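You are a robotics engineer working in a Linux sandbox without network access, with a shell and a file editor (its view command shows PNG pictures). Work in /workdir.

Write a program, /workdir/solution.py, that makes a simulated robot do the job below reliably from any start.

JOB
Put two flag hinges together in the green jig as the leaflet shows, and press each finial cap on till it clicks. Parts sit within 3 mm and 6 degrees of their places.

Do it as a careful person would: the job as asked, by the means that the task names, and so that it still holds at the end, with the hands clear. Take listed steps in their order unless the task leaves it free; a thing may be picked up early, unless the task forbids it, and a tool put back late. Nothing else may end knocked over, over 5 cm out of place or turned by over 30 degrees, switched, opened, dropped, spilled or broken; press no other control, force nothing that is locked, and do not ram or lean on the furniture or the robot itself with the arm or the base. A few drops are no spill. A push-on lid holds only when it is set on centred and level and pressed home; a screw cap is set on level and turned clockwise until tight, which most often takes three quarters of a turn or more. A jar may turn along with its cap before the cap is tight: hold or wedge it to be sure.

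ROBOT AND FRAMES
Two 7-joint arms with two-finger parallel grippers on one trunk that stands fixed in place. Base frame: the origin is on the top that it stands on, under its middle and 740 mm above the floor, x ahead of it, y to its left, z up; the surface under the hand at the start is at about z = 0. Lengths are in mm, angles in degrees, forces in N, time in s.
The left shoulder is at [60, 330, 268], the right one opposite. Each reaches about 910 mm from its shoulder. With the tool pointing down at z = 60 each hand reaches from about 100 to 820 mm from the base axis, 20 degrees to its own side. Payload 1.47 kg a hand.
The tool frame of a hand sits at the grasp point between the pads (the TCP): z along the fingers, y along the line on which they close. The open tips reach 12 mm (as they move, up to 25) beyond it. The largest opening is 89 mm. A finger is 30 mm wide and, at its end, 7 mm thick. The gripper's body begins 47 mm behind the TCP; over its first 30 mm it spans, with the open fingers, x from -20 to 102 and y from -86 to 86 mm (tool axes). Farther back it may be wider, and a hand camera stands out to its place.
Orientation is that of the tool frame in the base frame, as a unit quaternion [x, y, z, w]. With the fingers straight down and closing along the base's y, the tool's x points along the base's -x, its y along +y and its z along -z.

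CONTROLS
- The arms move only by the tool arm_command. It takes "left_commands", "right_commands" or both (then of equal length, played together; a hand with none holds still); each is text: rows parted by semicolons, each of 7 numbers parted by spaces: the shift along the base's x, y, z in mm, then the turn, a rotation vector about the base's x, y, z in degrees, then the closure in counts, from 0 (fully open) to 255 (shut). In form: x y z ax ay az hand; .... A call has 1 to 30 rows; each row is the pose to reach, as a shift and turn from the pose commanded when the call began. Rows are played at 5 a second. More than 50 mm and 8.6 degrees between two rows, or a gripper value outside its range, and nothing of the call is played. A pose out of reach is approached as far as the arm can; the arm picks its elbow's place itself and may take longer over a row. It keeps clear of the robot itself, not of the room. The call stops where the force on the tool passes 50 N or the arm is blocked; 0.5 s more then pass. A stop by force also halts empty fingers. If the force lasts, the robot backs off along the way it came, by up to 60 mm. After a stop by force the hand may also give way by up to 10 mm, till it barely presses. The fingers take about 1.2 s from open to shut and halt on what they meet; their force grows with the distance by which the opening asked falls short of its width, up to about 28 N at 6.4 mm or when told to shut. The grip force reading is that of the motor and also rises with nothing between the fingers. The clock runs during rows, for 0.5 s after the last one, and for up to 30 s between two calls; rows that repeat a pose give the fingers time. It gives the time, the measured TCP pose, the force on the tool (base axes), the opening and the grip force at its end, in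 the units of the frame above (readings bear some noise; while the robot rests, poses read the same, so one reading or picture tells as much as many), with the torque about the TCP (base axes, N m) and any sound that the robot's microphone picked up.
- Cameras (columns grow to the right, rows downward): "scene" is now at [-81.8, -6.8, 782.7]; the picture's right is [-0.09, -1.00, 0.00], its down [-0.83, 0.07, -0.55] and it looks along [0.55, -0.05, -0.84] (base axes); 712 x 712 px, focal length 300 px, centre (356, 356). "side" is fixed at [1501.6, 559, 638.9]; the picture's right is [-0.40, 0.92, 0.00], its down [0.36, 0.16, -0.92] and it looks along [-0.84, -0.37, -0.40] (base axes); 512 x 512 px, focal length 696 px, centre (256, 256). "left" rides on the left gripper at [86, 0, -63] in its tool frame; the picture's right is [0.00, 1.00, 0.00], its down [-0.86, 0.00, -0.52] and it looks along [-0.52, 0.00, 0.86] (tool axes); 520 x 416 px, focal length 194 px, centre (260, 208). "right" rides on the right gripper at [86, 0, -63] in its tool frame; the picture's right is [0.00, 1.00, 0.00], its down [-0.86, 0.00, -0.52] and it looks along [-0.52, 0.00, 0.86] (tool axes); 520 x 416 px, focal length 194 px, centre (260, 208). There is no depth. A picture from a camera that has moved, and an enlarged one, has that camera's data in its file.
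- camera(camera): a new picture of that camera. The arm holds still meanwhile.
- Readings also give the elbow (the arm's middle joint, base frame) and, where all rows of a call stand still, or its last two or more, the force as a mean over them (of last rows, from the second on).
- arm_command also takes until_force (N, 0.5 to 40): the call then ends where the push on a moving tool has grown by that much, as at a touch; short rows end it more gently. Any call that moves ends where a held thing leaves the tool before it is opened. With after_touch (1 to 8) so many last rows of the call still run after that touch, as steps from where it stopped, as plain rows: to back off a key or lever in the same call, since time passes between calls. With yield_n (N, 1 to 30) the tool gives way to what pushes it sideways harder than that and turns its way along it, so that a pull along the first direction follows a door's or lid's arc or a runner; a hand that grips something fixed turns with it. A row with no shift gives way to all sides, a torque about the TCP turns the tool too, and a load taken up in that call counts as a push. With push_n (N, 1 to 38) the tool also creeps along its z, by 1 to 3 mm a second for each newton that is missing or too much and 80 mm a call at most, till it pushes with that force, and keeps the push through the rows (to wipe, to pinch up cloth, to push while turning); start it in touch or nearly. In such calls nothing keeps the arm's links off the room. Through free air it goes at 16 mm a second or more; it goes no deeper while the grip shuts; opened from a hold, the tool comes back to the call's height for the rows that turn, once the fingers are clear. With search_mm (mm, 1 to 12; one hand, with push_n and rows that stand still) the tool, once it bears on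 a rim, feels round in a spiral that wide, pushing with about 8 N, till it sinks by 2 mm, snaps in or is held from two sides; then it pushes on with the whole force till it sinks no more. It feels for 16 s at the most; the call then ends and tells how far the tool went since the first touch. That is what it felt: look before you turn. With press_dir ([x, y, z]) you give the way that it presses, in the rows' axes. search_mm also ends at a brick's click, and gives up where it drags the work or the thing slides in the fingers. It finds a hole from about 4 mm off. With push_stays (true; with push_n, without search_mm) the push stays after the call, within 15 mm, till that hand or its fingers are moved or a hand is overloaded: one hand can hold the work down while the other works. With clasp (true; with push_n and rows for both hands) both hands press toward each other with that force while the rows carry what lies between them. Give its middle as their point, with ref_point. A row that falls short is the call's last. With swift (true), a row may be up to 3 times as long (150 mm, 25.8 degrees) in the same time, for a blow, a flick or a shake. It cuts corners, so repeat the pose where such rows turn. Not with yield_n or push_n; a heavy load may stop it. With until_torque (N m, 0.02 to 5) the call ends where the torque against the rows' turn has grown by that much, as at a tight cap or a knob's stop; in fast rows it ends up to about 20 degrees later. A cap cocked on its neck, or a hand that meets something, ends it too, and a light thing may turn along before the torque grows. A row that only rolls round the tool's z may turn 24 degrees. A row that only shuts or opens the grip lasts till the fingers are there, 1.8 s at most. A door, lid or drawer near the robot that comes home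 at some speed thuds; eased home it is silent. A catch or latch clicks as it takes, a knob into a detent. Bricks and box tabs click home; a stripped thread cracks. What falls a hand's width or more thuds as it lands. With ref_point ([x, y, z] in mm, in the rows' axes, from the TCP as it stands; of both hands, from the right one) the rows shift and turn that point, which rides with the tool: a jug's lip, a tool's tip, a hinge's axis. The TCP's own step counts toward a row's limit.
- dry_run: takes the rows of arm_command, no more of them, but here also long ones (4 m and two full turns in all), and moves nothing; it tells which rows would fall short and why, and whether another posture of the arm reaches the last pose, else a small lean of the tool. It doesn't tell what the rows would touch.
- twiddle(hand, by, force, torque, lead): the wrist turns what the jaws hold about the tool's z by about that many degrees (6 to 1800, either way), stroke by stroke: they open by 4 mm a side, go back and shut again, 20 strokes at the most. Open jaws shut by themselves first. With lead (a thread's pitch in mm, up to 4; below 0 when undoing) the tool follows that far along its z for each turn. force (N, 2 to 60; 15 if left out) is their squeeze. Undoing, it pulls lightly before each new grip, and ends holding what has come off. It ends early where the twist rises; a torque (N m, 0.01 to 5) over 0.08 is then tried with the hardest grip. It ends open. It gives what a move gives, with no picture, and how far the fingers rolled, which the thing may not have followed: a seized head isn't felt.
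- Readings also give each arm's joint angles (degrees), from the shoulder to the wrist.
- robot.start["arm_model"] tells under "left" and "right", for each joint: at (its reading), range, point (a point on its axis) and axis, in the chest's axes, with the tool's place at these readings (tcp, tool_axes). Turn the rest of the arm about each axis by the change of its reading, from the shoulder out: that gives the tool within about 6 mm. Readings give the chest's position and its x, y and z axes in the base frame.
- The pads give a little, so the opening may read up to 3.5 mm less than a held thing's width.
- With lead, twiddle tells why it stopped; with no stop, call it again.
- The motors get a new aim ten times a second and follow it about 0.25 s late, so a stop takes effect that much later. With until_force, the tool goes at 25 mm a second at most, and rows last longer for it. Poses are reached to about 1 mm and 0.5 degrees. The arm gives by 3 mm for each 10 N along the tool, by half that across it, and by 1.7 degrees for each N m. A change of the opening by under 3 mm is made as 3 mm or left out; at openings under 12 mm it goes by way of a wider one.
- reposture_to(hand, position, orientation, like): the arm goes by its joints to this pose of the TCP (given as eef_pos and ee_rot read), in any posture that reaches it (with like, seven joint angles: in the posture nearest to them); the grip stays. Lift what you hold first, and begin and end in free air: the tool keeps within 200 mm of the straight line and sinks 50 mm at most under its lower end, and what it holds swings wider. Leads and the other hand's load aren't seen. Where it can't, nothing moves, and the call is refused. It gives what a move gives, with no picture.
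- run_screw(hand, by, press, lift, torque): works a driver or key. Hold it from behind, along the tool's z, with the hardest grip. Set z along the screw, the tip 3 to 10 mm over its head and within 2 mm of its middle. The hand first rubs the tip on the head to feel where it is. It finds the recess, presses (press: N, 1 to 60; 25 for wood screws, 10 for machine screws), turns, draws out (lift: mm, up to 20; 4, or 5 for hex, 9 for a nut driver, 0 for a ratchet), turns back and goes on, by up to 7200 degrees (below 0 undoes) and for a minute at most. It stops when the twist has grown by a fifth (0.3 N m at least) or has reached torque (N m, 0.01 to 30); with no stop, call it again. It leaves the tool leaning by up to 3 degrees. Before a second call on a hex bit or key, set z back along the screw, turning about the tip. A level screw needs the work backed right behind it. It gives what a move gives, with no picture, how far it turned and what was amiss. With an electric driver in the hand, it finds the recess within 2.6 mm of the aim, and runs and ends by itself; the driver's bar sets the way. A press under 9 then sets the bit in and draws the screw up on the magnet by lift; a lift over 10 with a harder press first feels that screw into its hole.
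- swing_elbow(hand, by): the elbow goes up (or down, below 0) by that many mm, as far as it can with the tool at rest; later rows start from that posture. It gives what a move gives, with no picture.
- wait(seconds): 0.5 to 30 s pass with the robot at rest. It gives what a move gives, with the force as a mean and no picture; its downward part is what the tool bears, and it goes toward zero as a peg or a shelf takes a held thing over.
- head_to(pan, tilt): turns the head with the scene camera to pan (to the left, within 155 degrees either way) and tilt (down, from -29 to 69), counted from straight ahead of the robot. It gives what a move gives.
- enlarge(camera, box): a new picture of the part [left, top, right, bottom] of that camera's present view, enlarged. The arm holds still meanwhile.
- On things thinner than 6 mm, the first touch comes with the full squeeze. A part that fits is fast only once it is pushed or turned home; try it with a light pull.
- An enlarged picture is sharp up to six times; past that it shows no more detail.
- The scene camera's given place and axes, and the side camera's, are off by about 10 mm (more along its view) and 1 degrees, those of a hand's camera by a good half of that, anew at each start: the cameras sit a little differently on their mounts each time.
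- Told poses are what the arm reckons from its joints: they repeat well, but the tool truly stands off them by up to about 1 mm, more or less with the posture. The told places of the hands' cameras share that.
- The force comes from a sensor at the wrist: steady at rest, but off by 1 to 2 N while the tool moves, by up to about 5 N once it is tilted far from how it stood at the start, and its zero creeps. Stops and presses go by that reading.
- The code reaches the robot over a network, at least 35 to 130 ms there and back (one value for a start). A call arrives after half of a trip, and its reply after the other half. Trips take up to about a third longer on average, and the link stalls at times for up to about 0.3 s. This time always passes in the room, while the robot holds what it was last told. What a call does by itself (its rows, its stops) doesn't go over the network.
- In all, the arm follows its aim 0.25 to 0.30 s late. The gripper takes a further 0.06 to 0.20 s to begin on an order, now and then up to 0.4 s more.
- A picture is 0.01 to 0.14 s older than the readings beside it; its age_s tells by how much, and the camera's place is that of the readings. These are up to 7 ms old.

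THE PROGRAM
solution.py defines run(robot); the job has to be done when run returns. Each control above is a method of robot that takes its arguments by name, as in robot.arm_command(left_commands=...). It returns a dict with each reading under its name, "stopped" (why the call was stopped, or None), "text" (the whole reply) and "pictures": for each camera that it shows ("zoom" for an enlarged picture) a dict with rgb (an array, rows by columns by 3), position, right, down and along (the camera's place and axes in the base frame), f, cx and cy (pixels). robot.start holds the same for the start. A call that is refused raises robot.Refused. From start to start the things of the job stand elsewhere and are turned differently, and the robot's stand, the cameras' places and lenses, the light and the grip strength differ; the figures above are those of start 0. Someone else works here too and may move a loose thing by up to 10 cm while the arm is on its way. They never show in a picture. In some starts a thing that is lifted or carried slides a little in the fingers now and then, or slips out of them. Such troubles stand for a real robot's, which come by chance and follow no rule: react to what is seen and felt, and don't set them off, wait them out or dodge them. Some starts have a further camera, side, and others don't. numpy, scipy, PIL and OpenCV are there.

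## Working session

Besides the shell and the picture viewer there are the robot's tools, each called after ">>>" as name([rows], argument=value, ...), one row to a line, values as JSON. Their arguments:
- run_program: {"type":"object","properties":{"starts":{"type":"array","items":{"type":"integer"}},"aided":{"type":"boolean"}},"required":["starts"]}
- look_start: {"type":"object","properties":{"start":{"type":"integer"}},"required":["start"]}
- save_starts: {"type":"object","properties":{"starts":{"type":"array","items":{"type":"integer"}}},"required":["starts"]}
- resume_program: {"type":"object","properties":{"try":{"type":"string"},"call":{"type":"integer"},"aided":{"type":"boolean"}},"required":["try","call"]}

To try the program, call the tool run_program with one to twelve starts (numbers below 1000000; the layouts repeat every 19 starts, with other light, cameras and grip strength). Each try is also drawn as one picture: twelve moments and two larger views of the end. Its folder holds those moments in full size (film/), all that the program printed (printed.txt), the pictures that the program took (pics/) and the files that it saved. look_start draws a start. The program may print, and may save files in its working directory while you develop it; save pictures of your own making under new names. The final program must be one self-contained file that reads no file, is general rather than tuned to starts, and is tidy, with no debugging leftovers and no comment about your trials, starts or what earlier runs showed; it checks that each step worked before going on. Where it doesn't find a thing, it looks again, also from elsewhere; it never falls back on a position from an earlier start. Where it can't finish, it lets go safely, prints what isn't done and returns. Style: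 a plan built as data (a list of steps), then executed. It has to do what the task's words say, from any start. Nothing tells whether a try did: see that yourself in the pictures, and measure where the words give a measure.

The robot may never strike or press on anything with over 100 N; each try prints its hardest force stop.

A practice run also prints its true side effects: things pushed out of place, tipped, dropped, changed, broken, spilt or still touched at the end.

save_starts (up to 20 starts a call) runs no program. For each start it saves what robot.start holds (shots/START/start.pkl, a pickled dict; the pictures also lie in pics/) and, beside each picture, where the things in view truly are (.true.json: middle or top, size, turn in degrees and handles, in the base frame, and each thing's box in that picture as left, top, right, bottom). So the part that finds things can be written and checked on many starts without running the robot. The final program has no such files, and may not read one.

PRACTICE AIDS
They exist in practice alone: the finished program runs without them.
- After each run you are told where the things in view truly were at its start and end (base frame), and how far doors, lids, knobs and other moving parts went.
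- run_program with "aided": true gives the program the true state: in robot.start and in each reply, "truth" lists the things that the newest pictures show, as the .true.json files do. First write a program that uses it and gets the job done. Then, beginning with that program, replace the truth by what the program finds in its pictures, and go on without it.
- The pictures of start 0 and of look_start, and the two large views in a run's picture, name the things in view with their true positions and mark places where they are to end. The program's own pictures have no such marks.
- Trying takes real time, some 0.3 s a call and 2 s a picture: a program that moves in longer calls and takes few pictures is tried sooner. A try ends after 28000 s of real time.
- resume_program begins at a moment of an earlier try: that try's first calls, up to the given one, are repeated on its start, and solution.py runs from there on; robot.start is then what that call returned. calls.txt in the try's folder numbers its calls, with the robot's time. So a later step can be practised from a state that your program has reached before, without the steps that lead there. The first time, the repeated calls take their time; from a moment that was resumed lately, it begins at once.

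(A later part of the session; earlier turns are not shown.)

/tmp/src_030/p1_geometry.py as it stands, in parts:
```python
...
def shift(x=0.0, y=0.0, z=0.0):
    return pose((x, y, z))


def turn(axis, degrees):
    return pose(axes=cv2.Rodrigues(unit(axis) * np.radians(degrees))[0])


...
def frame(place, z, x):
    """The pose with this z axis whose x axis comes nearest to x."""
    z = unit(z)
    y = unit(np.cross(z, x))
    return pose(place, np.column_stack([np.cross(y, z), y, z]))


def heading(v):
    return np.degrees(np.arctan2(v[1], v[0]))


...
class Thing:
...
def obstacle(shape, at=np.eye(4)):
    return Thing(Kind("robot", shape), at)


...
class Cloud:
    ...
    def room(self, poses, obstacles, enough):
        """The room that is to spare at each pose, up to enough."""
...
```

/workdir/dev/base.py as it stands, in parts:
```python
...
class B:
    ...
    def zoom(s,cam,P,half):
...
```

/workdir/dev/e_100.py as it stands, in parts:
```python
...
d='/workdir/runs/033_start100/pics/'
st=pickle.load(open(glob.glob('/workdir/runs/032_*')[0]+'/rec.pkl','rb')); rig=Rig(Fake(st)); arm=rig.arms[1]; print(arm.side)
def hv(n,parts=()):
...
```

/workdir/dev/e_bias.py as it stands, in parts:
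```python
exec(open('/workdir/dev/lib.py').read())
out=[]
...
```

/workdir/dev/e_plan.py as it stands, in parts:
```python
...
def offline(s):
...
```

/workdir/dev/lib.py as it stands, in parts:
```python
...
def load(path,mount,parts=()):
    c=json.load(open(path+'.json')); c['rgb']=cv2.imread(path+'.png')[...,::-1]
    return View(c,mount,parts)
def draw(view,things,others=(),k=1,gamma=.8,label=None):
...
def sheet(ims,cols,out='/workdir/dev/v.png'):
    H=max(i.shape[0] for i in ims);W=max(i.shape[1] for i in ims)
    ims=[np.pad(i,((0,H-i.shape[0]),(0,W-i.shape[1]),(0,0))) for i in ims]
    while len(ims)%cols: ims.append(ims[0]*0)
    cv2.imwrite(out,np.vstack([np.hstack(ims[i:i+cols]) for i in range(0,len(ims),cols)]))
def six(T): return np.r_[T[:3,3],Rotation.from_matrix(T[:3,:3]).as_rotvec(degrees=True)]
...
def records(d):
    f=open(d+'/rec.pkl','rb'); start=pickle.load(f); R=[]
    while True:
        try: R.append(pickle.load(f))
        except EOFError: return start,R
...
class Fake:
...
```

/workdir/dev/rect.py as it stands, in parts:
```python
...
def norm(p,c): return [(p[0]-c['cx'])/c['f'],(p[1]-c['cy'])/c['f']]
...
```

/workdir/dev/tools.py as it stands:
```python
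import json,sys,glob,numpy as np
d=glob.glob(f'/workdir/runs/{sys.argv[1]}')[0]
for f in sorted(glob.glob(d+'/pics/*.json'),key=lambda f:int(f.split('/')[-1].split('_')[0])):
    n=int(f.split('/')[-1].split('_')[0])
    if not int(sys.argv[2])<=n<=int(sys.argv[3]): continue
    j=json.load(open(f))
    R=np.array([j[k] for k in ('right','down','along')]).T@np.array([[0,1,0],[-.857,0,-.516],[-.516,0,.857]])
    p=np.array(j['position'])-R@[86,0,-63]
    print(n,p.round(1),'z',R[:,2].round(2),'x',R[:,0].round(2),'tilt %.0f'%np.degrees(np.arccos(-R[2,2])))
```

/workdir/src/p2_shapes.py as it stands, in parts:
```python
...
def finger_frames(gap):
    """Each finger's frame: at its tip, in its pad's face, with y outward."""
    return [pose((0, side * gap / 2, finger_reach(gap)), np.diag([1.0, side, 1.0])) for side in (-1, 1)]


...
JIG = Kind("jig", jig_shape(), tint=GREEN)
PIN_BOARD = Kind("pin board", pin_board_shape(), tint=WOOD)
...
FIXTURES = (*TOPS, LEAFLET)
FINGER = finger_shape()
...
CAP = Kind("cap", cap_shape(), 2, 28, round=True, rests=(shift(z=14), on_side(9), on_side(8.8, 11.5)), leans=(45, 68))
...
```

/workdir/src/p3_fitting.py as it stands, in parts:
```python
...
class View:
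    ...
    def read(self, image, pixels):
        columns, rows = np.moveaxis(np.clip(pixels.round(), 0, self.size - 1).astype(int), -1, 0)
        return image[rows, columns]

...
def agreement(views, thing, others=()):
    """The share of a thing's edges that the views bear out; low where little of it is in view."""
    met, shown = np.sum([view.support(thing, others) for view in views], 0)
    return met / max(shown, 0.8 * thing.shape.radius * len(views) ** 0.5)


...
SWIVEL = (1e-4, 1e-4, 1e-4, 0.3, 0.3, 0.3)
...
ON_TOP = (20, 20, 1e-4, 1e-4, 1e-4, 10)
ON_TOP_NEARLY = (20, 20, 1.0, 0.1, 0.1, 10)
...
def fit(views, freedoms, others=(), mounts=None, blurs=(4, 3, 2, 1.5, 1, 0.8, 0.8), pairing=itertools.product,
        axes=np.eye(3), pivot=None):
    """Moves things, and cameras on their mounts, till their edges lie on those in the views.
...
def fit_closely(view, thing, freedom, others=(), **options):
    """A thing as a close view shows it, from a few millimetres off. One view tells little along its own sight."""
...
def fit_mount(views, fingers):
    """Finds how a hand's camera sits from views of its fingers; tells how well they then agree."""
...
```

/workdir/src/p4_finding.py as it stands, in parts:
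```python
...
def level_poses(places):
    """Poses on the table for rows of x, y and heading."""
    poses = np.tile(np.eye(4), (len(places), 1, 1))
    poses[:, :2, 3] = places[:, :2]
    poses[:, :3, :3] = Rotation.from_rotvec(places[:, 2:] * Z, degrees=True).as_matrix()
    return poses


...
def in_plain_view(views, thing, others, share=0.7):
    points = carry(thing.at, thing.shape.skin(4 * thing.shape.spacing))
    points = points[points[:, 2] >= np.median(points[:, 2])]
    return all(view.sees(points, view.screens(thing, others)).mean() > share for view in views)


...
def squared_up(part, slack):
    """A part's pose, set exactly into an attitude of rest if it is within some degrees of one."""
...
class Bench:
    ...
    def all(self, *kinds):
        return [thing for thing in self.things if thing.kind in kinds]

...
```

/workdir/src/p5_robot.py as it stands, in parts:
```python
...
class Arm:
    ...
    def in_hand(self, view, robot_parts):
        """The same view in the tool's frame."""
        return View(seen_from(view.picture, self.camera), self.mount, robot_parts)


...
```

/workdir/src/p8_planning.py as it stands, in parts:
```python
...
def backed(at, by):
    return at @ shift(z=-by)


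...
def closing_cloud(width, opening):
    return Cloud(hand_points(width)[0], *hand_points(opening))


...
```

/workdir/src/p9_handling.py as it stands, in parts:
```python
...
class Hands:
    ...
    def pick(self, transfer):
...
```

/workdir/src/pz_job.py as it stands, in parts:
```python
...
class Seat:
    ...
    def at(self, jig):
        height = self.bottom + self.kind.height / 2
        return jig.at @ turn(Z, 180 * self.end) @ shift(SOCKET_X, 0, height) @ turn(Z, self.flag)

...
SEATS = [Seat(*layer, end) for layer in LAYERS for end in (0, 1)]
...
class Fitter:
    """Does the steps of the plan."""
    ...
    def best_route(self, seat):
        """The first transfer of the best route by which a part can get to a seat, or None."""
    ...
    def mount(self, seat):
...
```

View /workdir/dev/v.png

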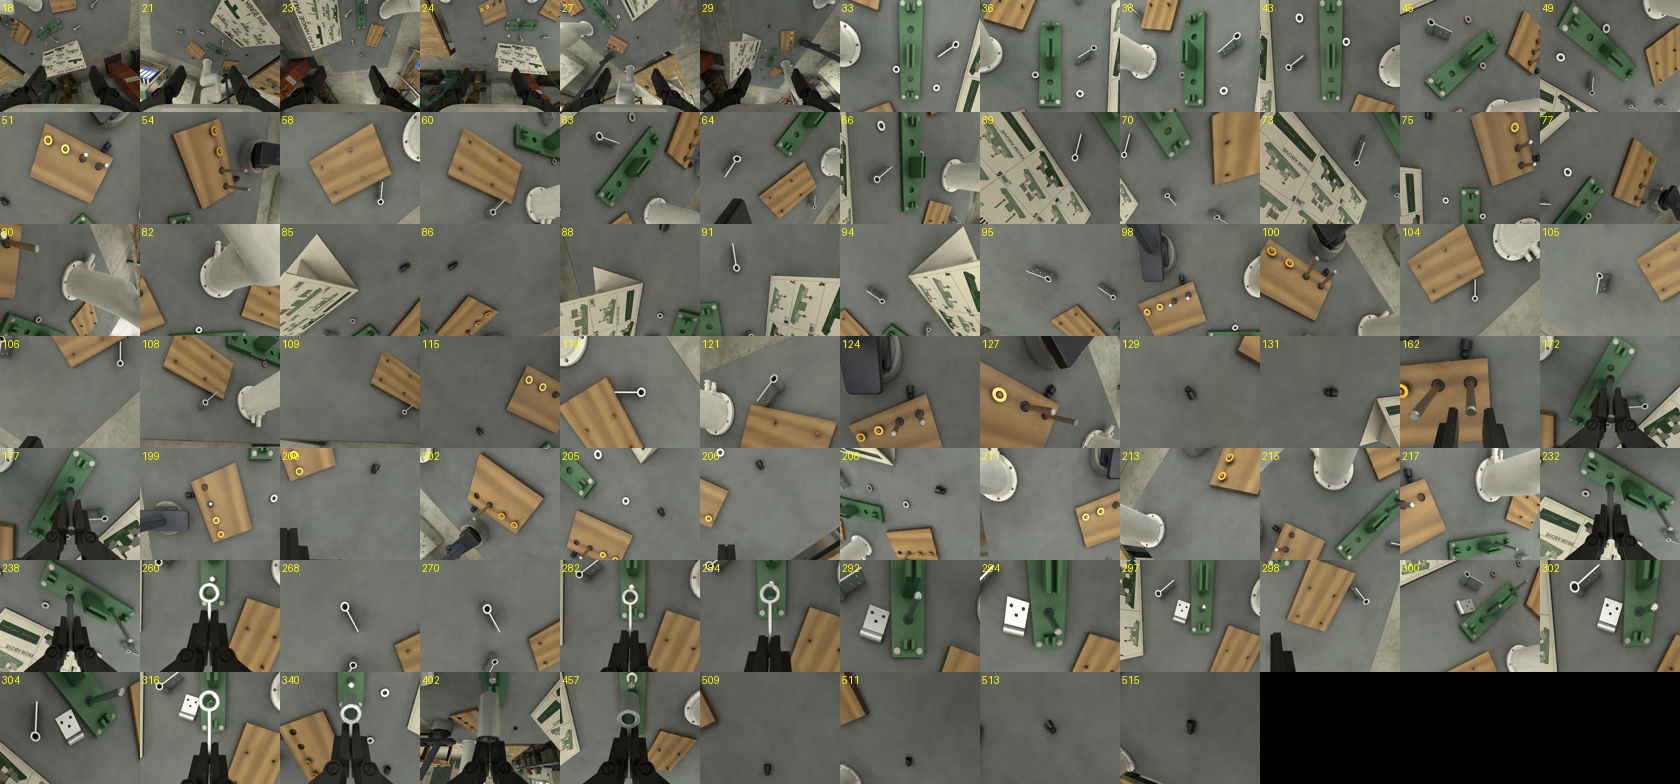

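```bash
cd /workdir && export OMP_NUM_THREADS=1 && cat > dev/pics.py <<'E'
exec(open('/workdir/dev/lib.py').read())
class Pics:
    "calibration of a final-build run from its pictures alone"
    def __init__(s,run,jig):
        s.d=f'/workdir/runs/{run}/pics/'; s.st=pickle.load(open(glob.glob('/workdir/runs/032_*')[0]+'/rec.pkl','rb')); s.F=Fitter(Fake(s.st)); s.arms=s.F.rig.arms
        Z_=sorted(int(os.path.basename(f)[:-9]) for f in glob.glob(s.d+'*_zoom.png'))
        for i,a in enumerate(s.arms):
            print(a.side,fit_mount([a.in_hand(s.view(n,i),[]) for n in Z_[4*i:4*i+4]],[obstacle(FINGER,finger_frames(g)[k%2]) for k,g in enumerate((22,22,88.8,88.8))]))
        s.J=J=Thing(JIG,level_poses(np.array([jig],float))[0])
        for k,a in enumerate(sorted(s.arms,key=lambda a:-np.linalg.norm(a.chain.shoulder-J.middle))):
            vs=[s.view(n,s.arms.index(a)) for n in Z_[8+3*k:11+3*k]]
            fit(vs,{J:ON_TOP_NEARLY},(),{a.mount:SWIVEL},blurs=(8,6,5,4,3,3,2,2,1.5,1.5,1,1)); print(a.side,six(J.at),'%.2f'%agreement(vs,J),six(a.mount.error))
            J.at=level_poses(np.array([[*J.at[:2,3],heading(J.at[:,0])]]))[0]
    def view(s,n,i): return load(s.d+f'{n:03d}_zoom',s.arms[i].mount)
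E
cat > /tmp/e.py <<'E'
exec(open('/workdir/dev/pics.py').read())
P=Pics('036_start105',(275,300.5,90)); ims=[]
for pr in ((51,54),(75,77),(98,100),(124,127),(199,202),(547,549),(593,595),(541,),(543,),(589,)):
    R=[]
    for i in (0,1):
        vs=[P.view(n,i) for n in pr]; b=Thing(PIN_BOARD,level_poses(np.array([[173,34,-69.]]))[0]); fit(vs,{b:ON_TOP},blurs=(8,6,4,3,2,1,1)); R.append((agreement(vs,b),i,b,vs))
    s,i,b,vs=max(R,key=lambda r:r[0]-.05*np.linalg.norm(r[2].at[:2,3]-[173,34]))
    c=Thing(CAP,shift(69,68,9)@turn(Z,8)@turn(Y,90)); c=fit_closely(vs[0],c,ON_TOP,[b]); fit(vs,{c:ON_TOP},[b])
    print(pr,'lr'[i],six(b.at)[[0,1,5]],'%.2f'%s,in_plain_view(vs,b,(),.6),'cap',c.middle,'%.0f %.2f'%(heading(c.at[:,2]),agreement(vs,c,[b])))
    if pr[0] in (547,543,589): ims.append(draw(vs[0],[b,c]))
sheet(ims,3)
E
python3 /tmp/e.py; sed -n 1,97p src/p6_motion.py
```

```text
left 0.8920539892340371
right 0.8947036885952511
right [276.47 299.35  -1.4   -0.17   0.04  89.52] 0.75 [-1.8  -0.34 -3.46 -0.07 -0.65  0.02]
left [273.6  299.79  -0.17  -0.12   0.12  90.02] 0.84 [ 6.05  6.2   2.19  0.28 -0.27 -0.11]
(51, 54) l [171.75  33.83 -69.  ] 0.90 True cap [67.55 67.86  9.  ] 4 0.71
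(75, 77) l [171.5   33.37 -68.99] 0.85 True cap [71.43 67.79  9.  ] 4 0.34
(98, 100) l [172.05  34.16 -69.  ] 0.93 True cap [67.95 68.19  9.  ] 6 0.67
(124, 127) l [172.22  34.26 -69.  ] 0.90 True cap [68.06 68.24  9.  ] 4 0.73
(199, 202) r [173.97  32.96 -69.59] 0.92 True cap [70.87 67.95  9.  ] 4 0.65
(547, 549) r [174.63  34.05 -69.43] 0.69 False cap [71.06 68.77  9.  ] 5 0.47
(593, 595) r [168.71  35.32 -67.67] 0.66 False cap [64.69 66.91  9.  ] 3 0.58
(541,) r [173.49  31.98 -70.52] 0.55 False cap [71.07 68.53  9.  ] 4 0.80
(543,) l [172.51  34.7  -69.25] 0.29 False cap [69.21 67.56  9.  ] 15 0.14
(589,) r [171.83  35.18 -69.18] 0.14 False cap [69.07 68.95  9.  ] 12 0.34


# ---------------------------------------------------------------- moving clear of things

SPARE = 22.0            # the room that a hand keeps on its way through the air
HIGH = 500.0            # a TCP height from which a hand overlooks all that stands on the table


@lru_cache(maxsize=64)
def hand_cloud(gap):
    return Cloud(*hand_points(gap))


def hand_points(gap):
    fingers = np.concatenate([carry(at, FINGER.skin(5)) for at in finger_frames(gap)])
    return (fingers, 0.0), (gripper_shape(gap).skin(10), 4.0), (BRACKET, 2.0)


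class Mover:
    """Finds postures and ways that keep an arm clear of the things on the bench, and goes them."""

    def __init__(self, rig, bench):
        self.rig, self.bench = rig, bench
        self.working = list(rig.arms)                           # the arms that are not parked
        self.parked = {arm: arm.body() for arm in rig.arms}     # each arm where it rests
        self.balked = None                                      # the arm whose last way was cut short
        self.random = np.random.default_rng(0)
        swept = Shape(1).tube(118, -55, 60).tube(70, -110, 0)   # by a shoulder as it turns
        self.shoulders = {arm: obstacle(swept, pose(arm.chain.shoulder)) for arm in rig.arms}

    def obstacles(self, arm):
        """All that is in this arm's way while the other one is parked."""
        return [*TRUNK, HEAD, *self.parked[self.rig.other(arm)], *self.bench.things]

    def hand_room(self, arm, cloud, poses, enough):
        return cloud.room(np.asarray(poses), [self.shoulders[arm], *self.obstacles(arm)], enough)

    def link_room(self, arm, joints):
        """The room round beads all along the arm, for each posture."""
        spine = arm.chain.spine(joints)
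        beads = np.concatenate([spine[:1], *(spine[:-1] + np.diff(spine, axis=0) * k / 3 for k in (1, 2, 3))])
        return np.minimum(clearance(beads, self.obstacles(arm), 100), 100).T - LINK_RADIUS

    def stop_room(self, arm, joints):
        """The least room round an arm that swings to each posture.

        The robot turns the shoulder as it likes where the upper arm is upright, or the wrist is over the shoulder.
        """
        room = self.link_room(arm, joints).min(1)
        slack = np.interp(np.abs(joints[:, 1:2]), (3, 5, 9), (35, 15, 0)) * [1, 0, -1, 0, 0, 0, 0]
        loose = slack[:, 0] > 0
        for way in (-1, 1) if loose.any() else ():
            room[loose] = np.minimum(room[loose], self.link_room(arm, (joints + way * slack)[loose]).min(1) + 10)
        return np.minimum(room, np.linalg.norm(arm.chain.to_wrist(joints), axis=1) - 110)

    def postures(self, arm, poses, costs):
        """Those poses that the arm can take, the cheapest first: pose, joints and cost."""
        within = np.linalg.norm(poses[:, :3] @ [0, 0, -247, 1] - arm.chain.shoulder, axis=1) < 720
        poses, costs = poses[within], costs[within]
        if not len(poses):
            return
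        for swings in ((0,), (-45, 45), (-85, 85)):
            every = np.concatenate([poses] * len(swings))
            joints, reached = arm.chain.solve(every, np.concatenate([arm.chain.seeds(poses, s) for s in swings]))
            if not reached.any():
                continue
            every, joints = every[reached], joints[reached]
            room, inward = self.stop_room(arm, joints), arm.chain.facing(joints)
            margin = np.minimum(joints - arm.chain.low, arm.chain.high - joints).min(1)
            total = (np.tile(costs, len(swings))[reached] + np.abs(joints - arm.joints).max(1) / 120
                     + np.abs(joints[:, 2]) / 30 + np.maximum(15 - margin, 0) / 8 + np.maximum(35 - room, 0) / 10
                     + np.maximum(inward - 85, 0) / 3)
            for i in np.argsort(total):
                if room[i] > 14 and inward[i] < 120:
                    yield every[i], joints[i], total[i]

    def follow(self, arm, poses, joints):
        """The postures for poses near one that the arm takes with these joints; None if one is out of reach."""
        found, reached = arm.chain.solve(np.asarray(poses), np.tile(joints, (len(poses), 1)))
        good = reached.all() and np.abs(found - joints).max() < 60 and self.stop_room(arm, found).min() > 10
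        return found if good else None

    def is_clear(self, arm, cloud, stops):
        """Whether the way by the joints through these postures is clear."""
        if len(stops) > 2 and self.stop_room(arm, np.array(stops[1:-1])).min() < 10:
            return False
        joints = np.concatenate([np.linspace(a, b, int((np.abs(b - a) / [2, 2, 2, 2, 4, 4, 6]).max()) + 2)
                                 for a, b in zip(stops, stops[1:])])
        room = self.link_room(arm, joints)
        if (room < np.minimum(np.minimum(room[0], room[-1]) - 2, SPARE)).any():
            return False
        poses = arm.chain.forward(joints)[0]
        gone = np.cumsum(np.linalg.norm(np.diff(poses[:, :3, 3], axis=0, prepend=poses[:1, :3, 3]), axis=1))
        room = self.hand_room(arm, cloud, poses, SPARE + 10)
        first, last = (min(0.7 * end, end - 1) for end in room[[0, -1]])
        return (room >= np.minimum(np.minimum(first + 0.1 * gone, last + 0.1 * (gone[-1] - gone)), SPARE)).all()
```

View /workdir/dev/v.png

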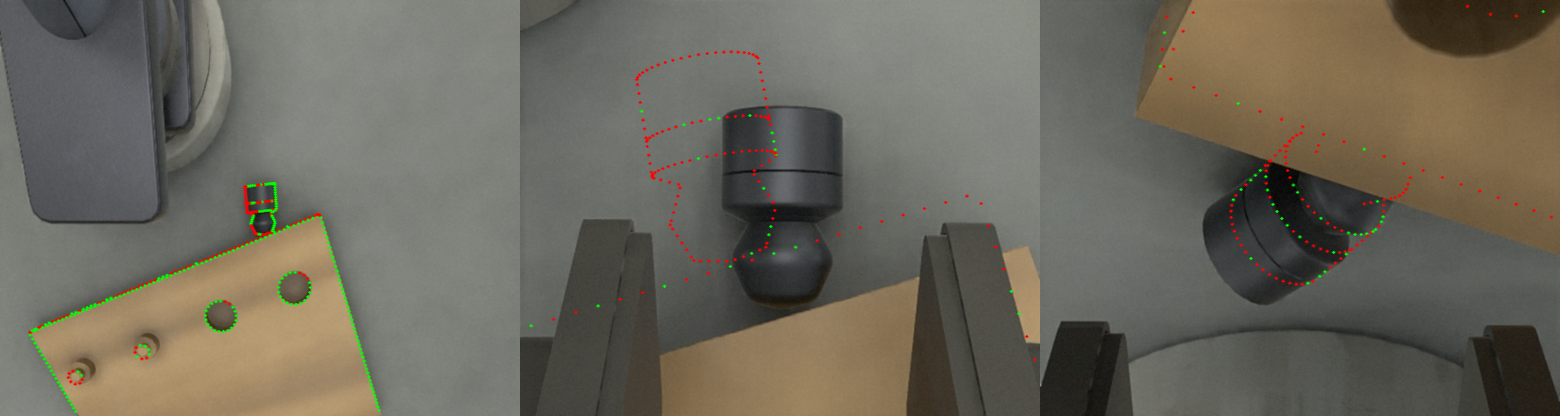

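```bash
cd /workdir && export OMP_NUM_THREADS=1 && cat > /tmp/f.py <<'E'
__name__='x'
exec(open('/workdir/dev/e_plan.py').read())
F=offline(10); B=F.bench; J=B.jig
B.things=B.all(*FIXTURES)
for s in SEATS[:11]: B.mounted[s]=Thing(s.kind,s.at(J)); B.things.append(B.mounted[s])
b=B.all(PIN_BOARD)[0]; b.at=level_poses(np.array([[174,33,-69.6]]))[0]
c=Thing(CAP,shift(68,68.2,8.7)@turn(Z,4)@turn(Y,90)); c.at=squared_up(c,5); B.things.append(c)
for x in (68,71):
    c.at[0,3]=x; F.planner.failures=[]
    for k in range(3):
        t=F.best_route(SEATS[11])
        if not t: print('none'); break
        cl=closing_cloud(t.grip.pinch.width,t.grip.opening)
        print(x,t.arm.side,t.grip.pinch.width,t.grip.opening,t.pick.at[:3,3],t.pick.at[:3,2],'cost %.0f'%t.cost,'room',cl.room(np.array([backed(t.pick.at,k) for k in (0,5,10,20,30)]),[b],9),flush=True); F.planner.failures.append(t.pick.at)
for p,z,x in (((102.9,71.1,58.8),(-.71,-.05,-.71),(-.71,-.05,.71)),((109.6,72,48.7),(-.87,-.06,-.5),(-.5,-.04,.87))):
    at=frame(np.array(p),np.array(z),np.array(x)); print(closing_cloud(18,29).room(np.array([backed(at,-k) for k in (0,10,20,30,40)]),[b],9))
E
python3 /tmp/f.py; grep -n -A32 "^class Cloud" src/p1_geometry.py
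```

```text
68 left 18 29 [71.49 68.44 30.51] [-0.71 -0.05 -0.71] cost 19 room [0.92 1.13 1.34 1.65 8.38]
68 left 18 23 [72.18 68.49 29.02] [-0.86 -0.06 -0.5 ] cost 23 room [-0.06  0.09  0.21  0.51  3.16]
68 left 18 29 [71.49 68.44 30.51] [-0.71 -0.05 -0.71] cost 27 room [0.92 1.13 1.34 1.65 8.38]
71 left 18 29 [69.38 68.09 31.04] [-0.71 -0.05 -0.71] cost 36 room [2.21 2.21 2.26 2.45 8.91]
71 left 18 29 [69.38 68.09 31.04] [-0.71 -0.05 -0.71] cost 44 room [2.21 2.21 2.26 2.45 8.91]
71 left 18 29 [69.38 68.09 31.04] [-0.71 -0.05 -0.71] cost 68 room [2.21 2.21 2.26 2.45 8.91]
[ 9.    8.39  1.33 -0.82 -0.42]
[ 7.8   2.85 -1.41 -0.91 -0.41]
318:class Cloud:
319-    """Points on a moving body, in groups that each need so much room."""
320-
321-    def __init__(self, *groups):
322-        self.points = np.concatenate([points for points, _ in groups])
323-        self.needs = np.concatenate([np.full(len(points), need) for points, need in groups])
324-        cells, cell_of = np.unique(np.round(self.points / 16), axis=0, return_inverse=True)
325-        self.cells, self.cell_of = 16 * cells, cell_of.ravel()
326-
327-    def room(self, poses, obstacles, enough):
328-        """The room that is to spare at each pose, up to enough."""
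329-        axes, places = poses[:, :3, :3], poses[:, :3, 3]
330-        enough_for_all = enough + self.needs.max()
331-        coarse = clearance(self.cells @ axes.transpose(0, 2, 1) + places[:, None], obstacles, enough_for_all + 14)
332-        i, j = np.nonzero(coarse[:, self.cell_of] - 14 - self.needs < enough)
333-        points = np.einsum("nij,nj->ni", axes[i], self.points[j]) + places[i]
334-        room = np.full(len(poses), float(enough))
335-        np.minimum.at(room, i, clearance(points, obstacles, enough_for_all) - self.needs[j])
336-        return room
```

```bash
cd /workdir && export OMP_NUM_THREADS=1 && python3 dev/tools.py 036_start106 0 2000 | awk '{print}' > /tmp/t106; python3 - <<'E'
import re
L=open('/tmp/t106').read().split('\n')[:-1]
low=[l for l in L if float(re.findall(r'[-\d.]+',l)[3])<150]
print(len(L)); print('\n'.join(low[-14:])); print(L[-2:])
E
awk '{if($2-p>25) printf "%s:%d ", $1,$2-p; p=$2}' runs/036_start106/calls.txt
```

```text
497
1031 [ 867.  -581.5  139.2] z [ 0.7  -0.34 -0.63] x [0.55 0.82 0.16] tilt 51
1033 [ 883.7 -544.   144.8] z [ 0.76 -0.14 -0.64] x [-0.11 -0.99  0.09] tilt 50
1049 [ 873.4 -551.5  126.7] z [ 0.81 -0.12 -0.58] x [ 0.24 -0.83  0.5 ] tilt 55
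1059 [ 858.4 -607.1  142.3] z [ 0.67  0.   -0.75] x [0.75 0.   0.67] tilt 42
1062 [ 860.5 -568.5  139.6] z [ 0.7  -0.34 -0.63] x [0.55 0.82 0.17] tilt 51
1080 [ 858.8 -606.6  147.4] z [ 0.67 -0.   -0.74] x [ 0.74 -0.    0.67] tilt 42
1082 [ 860.3 -567.9  143.8] z [ 0.7  -0.34 -0.63] x [0.55 0.82 0.16] tilt 51
1156 [ 860.6 -563.2  149. ] z [ 0.7  -0.34 -0.63] x [0.55 0.82 0.17] tilt 51
1160 [ 829.5 -631.7  126.3] z [ 0.81 -0.12 -0.58] x [ 0.24 -0.83  0.5 ] tilt 54
1162 [ 766.9 -700.7  141.6] z [ 0.67 -0.   -0.75] x [ 0.75 -0.    0.67] tilt 42
1191 [ 861.6 -603.8  148.7] z [ 0.67 -0.   -0.74] x [ 0.74 -0.    0.67] tilt 42
1193 [ 863.1 -564.7  146.1] z [ 0.7  -0.34 -0.63] x [0.55 0.82 0.17] tilt 51
1201 [ 851.8 -571.6  135.1] z [ 0.81 -0.12 -0.58] x [ 0.24 -0.83  0.5 ] tilt 55
1203 [ 796.2 -685.7  146.3] z [ 0.67  0.   -0.74] x [ 0.74 -0.    0.67] tilt 42
['1215 [ 740.6 -737.1  194.8] z [ 0.4  -0.1  -0.91] x [ 0.6  -0.72  0.34] tilt 24', '1217 [ 702.9 -718.9  157.5] z [ 0.52 -0.37 -0.77] x [0.86 0.23 0.47] tilt 40']
47:32 52:31 58:32 64:32 66:30 67:31 71:32 76:27 81:31 83:26 92:26 98:32 115:30 118:31 139:31 143:31 147:32 151:26 153:32 157:26 170:25 186:32 204:25 255:32 258:31 260:32 268:30 269:31 273:30 278:32 281:27 287:31 417:28 431:31 564:31 582:30 602:26 606:27 610:25 614:25 618:25 658:27 694:27 702:25 730:27 734:29 754:25 786:27 794:26 828:30 832:26 866:32 912:31 918:28 922:26 946:31 959:31 970:26 986:32 998:25 1006:29 1010:27 1018:31 1026:26 1038:26 1046:31 1050:28 1070:29 1078:31 1082:30 1094:26 1102:25 1110:25 1114:32 1118:31 1122:25 1130:28 1142:29 1150:25 1154:31 /workdir/dev/tools.py:9: RuntimeWarning: invalid value encountered in arccos
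  print(n,p.round(1),'z',R[:,2].round(2),'x',R[:,0].round(2),'tilt %.0f'%np.degrees(np.arccos(-R[2,2])))
```

```bash
cd /workdir && export OMP_NUM_THREADS=1 && python3 - <<'E'
import json,glob,numpy as np,re
from PIL import Image,ImageDraw
L=open('/tmp/t106').read().split('\n')[:-1]
print([ (int(v[0]),*map(lambda x:round(float(x)),v[1:4])) for v in (re.findall(r'[-\d.]+',l) for l in L) if float(v[3])<100])
fs=[]
for f in sorted(glob.glob('runs/036_start106/pics/*zoom.json'),key=lambda f:int(f.split('/')[-1].split('_')[0])):
    j=json.load(open(f)); n=int(f.split('/')[-1].split('_')[0])
    p=np.array([j[k] for k in ('right','down','along')])@(np.array([345,-137,6])-j['position']); px=p[:2]/p[2]*j['f']+[j['cx'],j['cy']]
    if p[2]>0 and 0<px[0]<520 and 0<px[1]<416: fs.append((n,f,px))
print([n for n,_,_ in fs])
fs=fs[-12:]+[(n,f'runs/036_start106/pics/{n}_zoom.json',None) for n in (1191,1201,1203,1217)]
W=Image.new('RGB',(1560,312*4))
for i,(n,f,px) in enumerate(fs):
    im=Image.open(f[:-4]+'png').convert('RGB'); D=ImageDraw.Draw(im)
    if px is not None: D.ellipse([*(px-55),*(px+55)],outline='red')
    im=im.resize((390,312)); ImageDraw.Draw(im).text((2,2),str(n),fill='yellow'); W.paste(im,(i%4*390,i//4*312))
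W.save('dev/v.png')
E
```

```text
[(280, -348, -393, 95), (294, -411, -342, 96), (296, -411, -341, 96), (566, 170, 29, 83), (875, 280, -374, 67), (894, 289, -385, 67), (912, 583, -386, 66), (932, 584, -387, 66), (952, 60, -166, 81), (992, -379, -364, 93), (996, -370, -415, 92), (1012, 320, -152, 75)]
[33, 36, 46, 50, 60, 62, 69, 73, 74, 76, 86, 101, 144, 146, 159, 164, 169, 171, 174, 176, 188, 190, 192, 224, 302, 303, 305, 306, 309, 311, 328, 330, 547, 610, 612, 884, 1010, 1012]
```

View /workdir/dev/v.png

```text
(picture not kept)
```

```bash
cd /workdir; ls; wc -l src/*.py
```

```text
data
dev
pics
runs
shots
solution.py
src
start0
    12 src/p0_head.py
   336 src/p1_geometry.py
   163 src/p2_shapes.py
   300 src/p3_fitting.py
   380 src/p4_finding.py
   225 src/p5_robot.py
   236 src/p6_motion.py
   163 src/p7_looking.py
   315 src/p8_planning.py
   293 src/p9_handling.py
   287 src/pz_job.py
  2710 total
```

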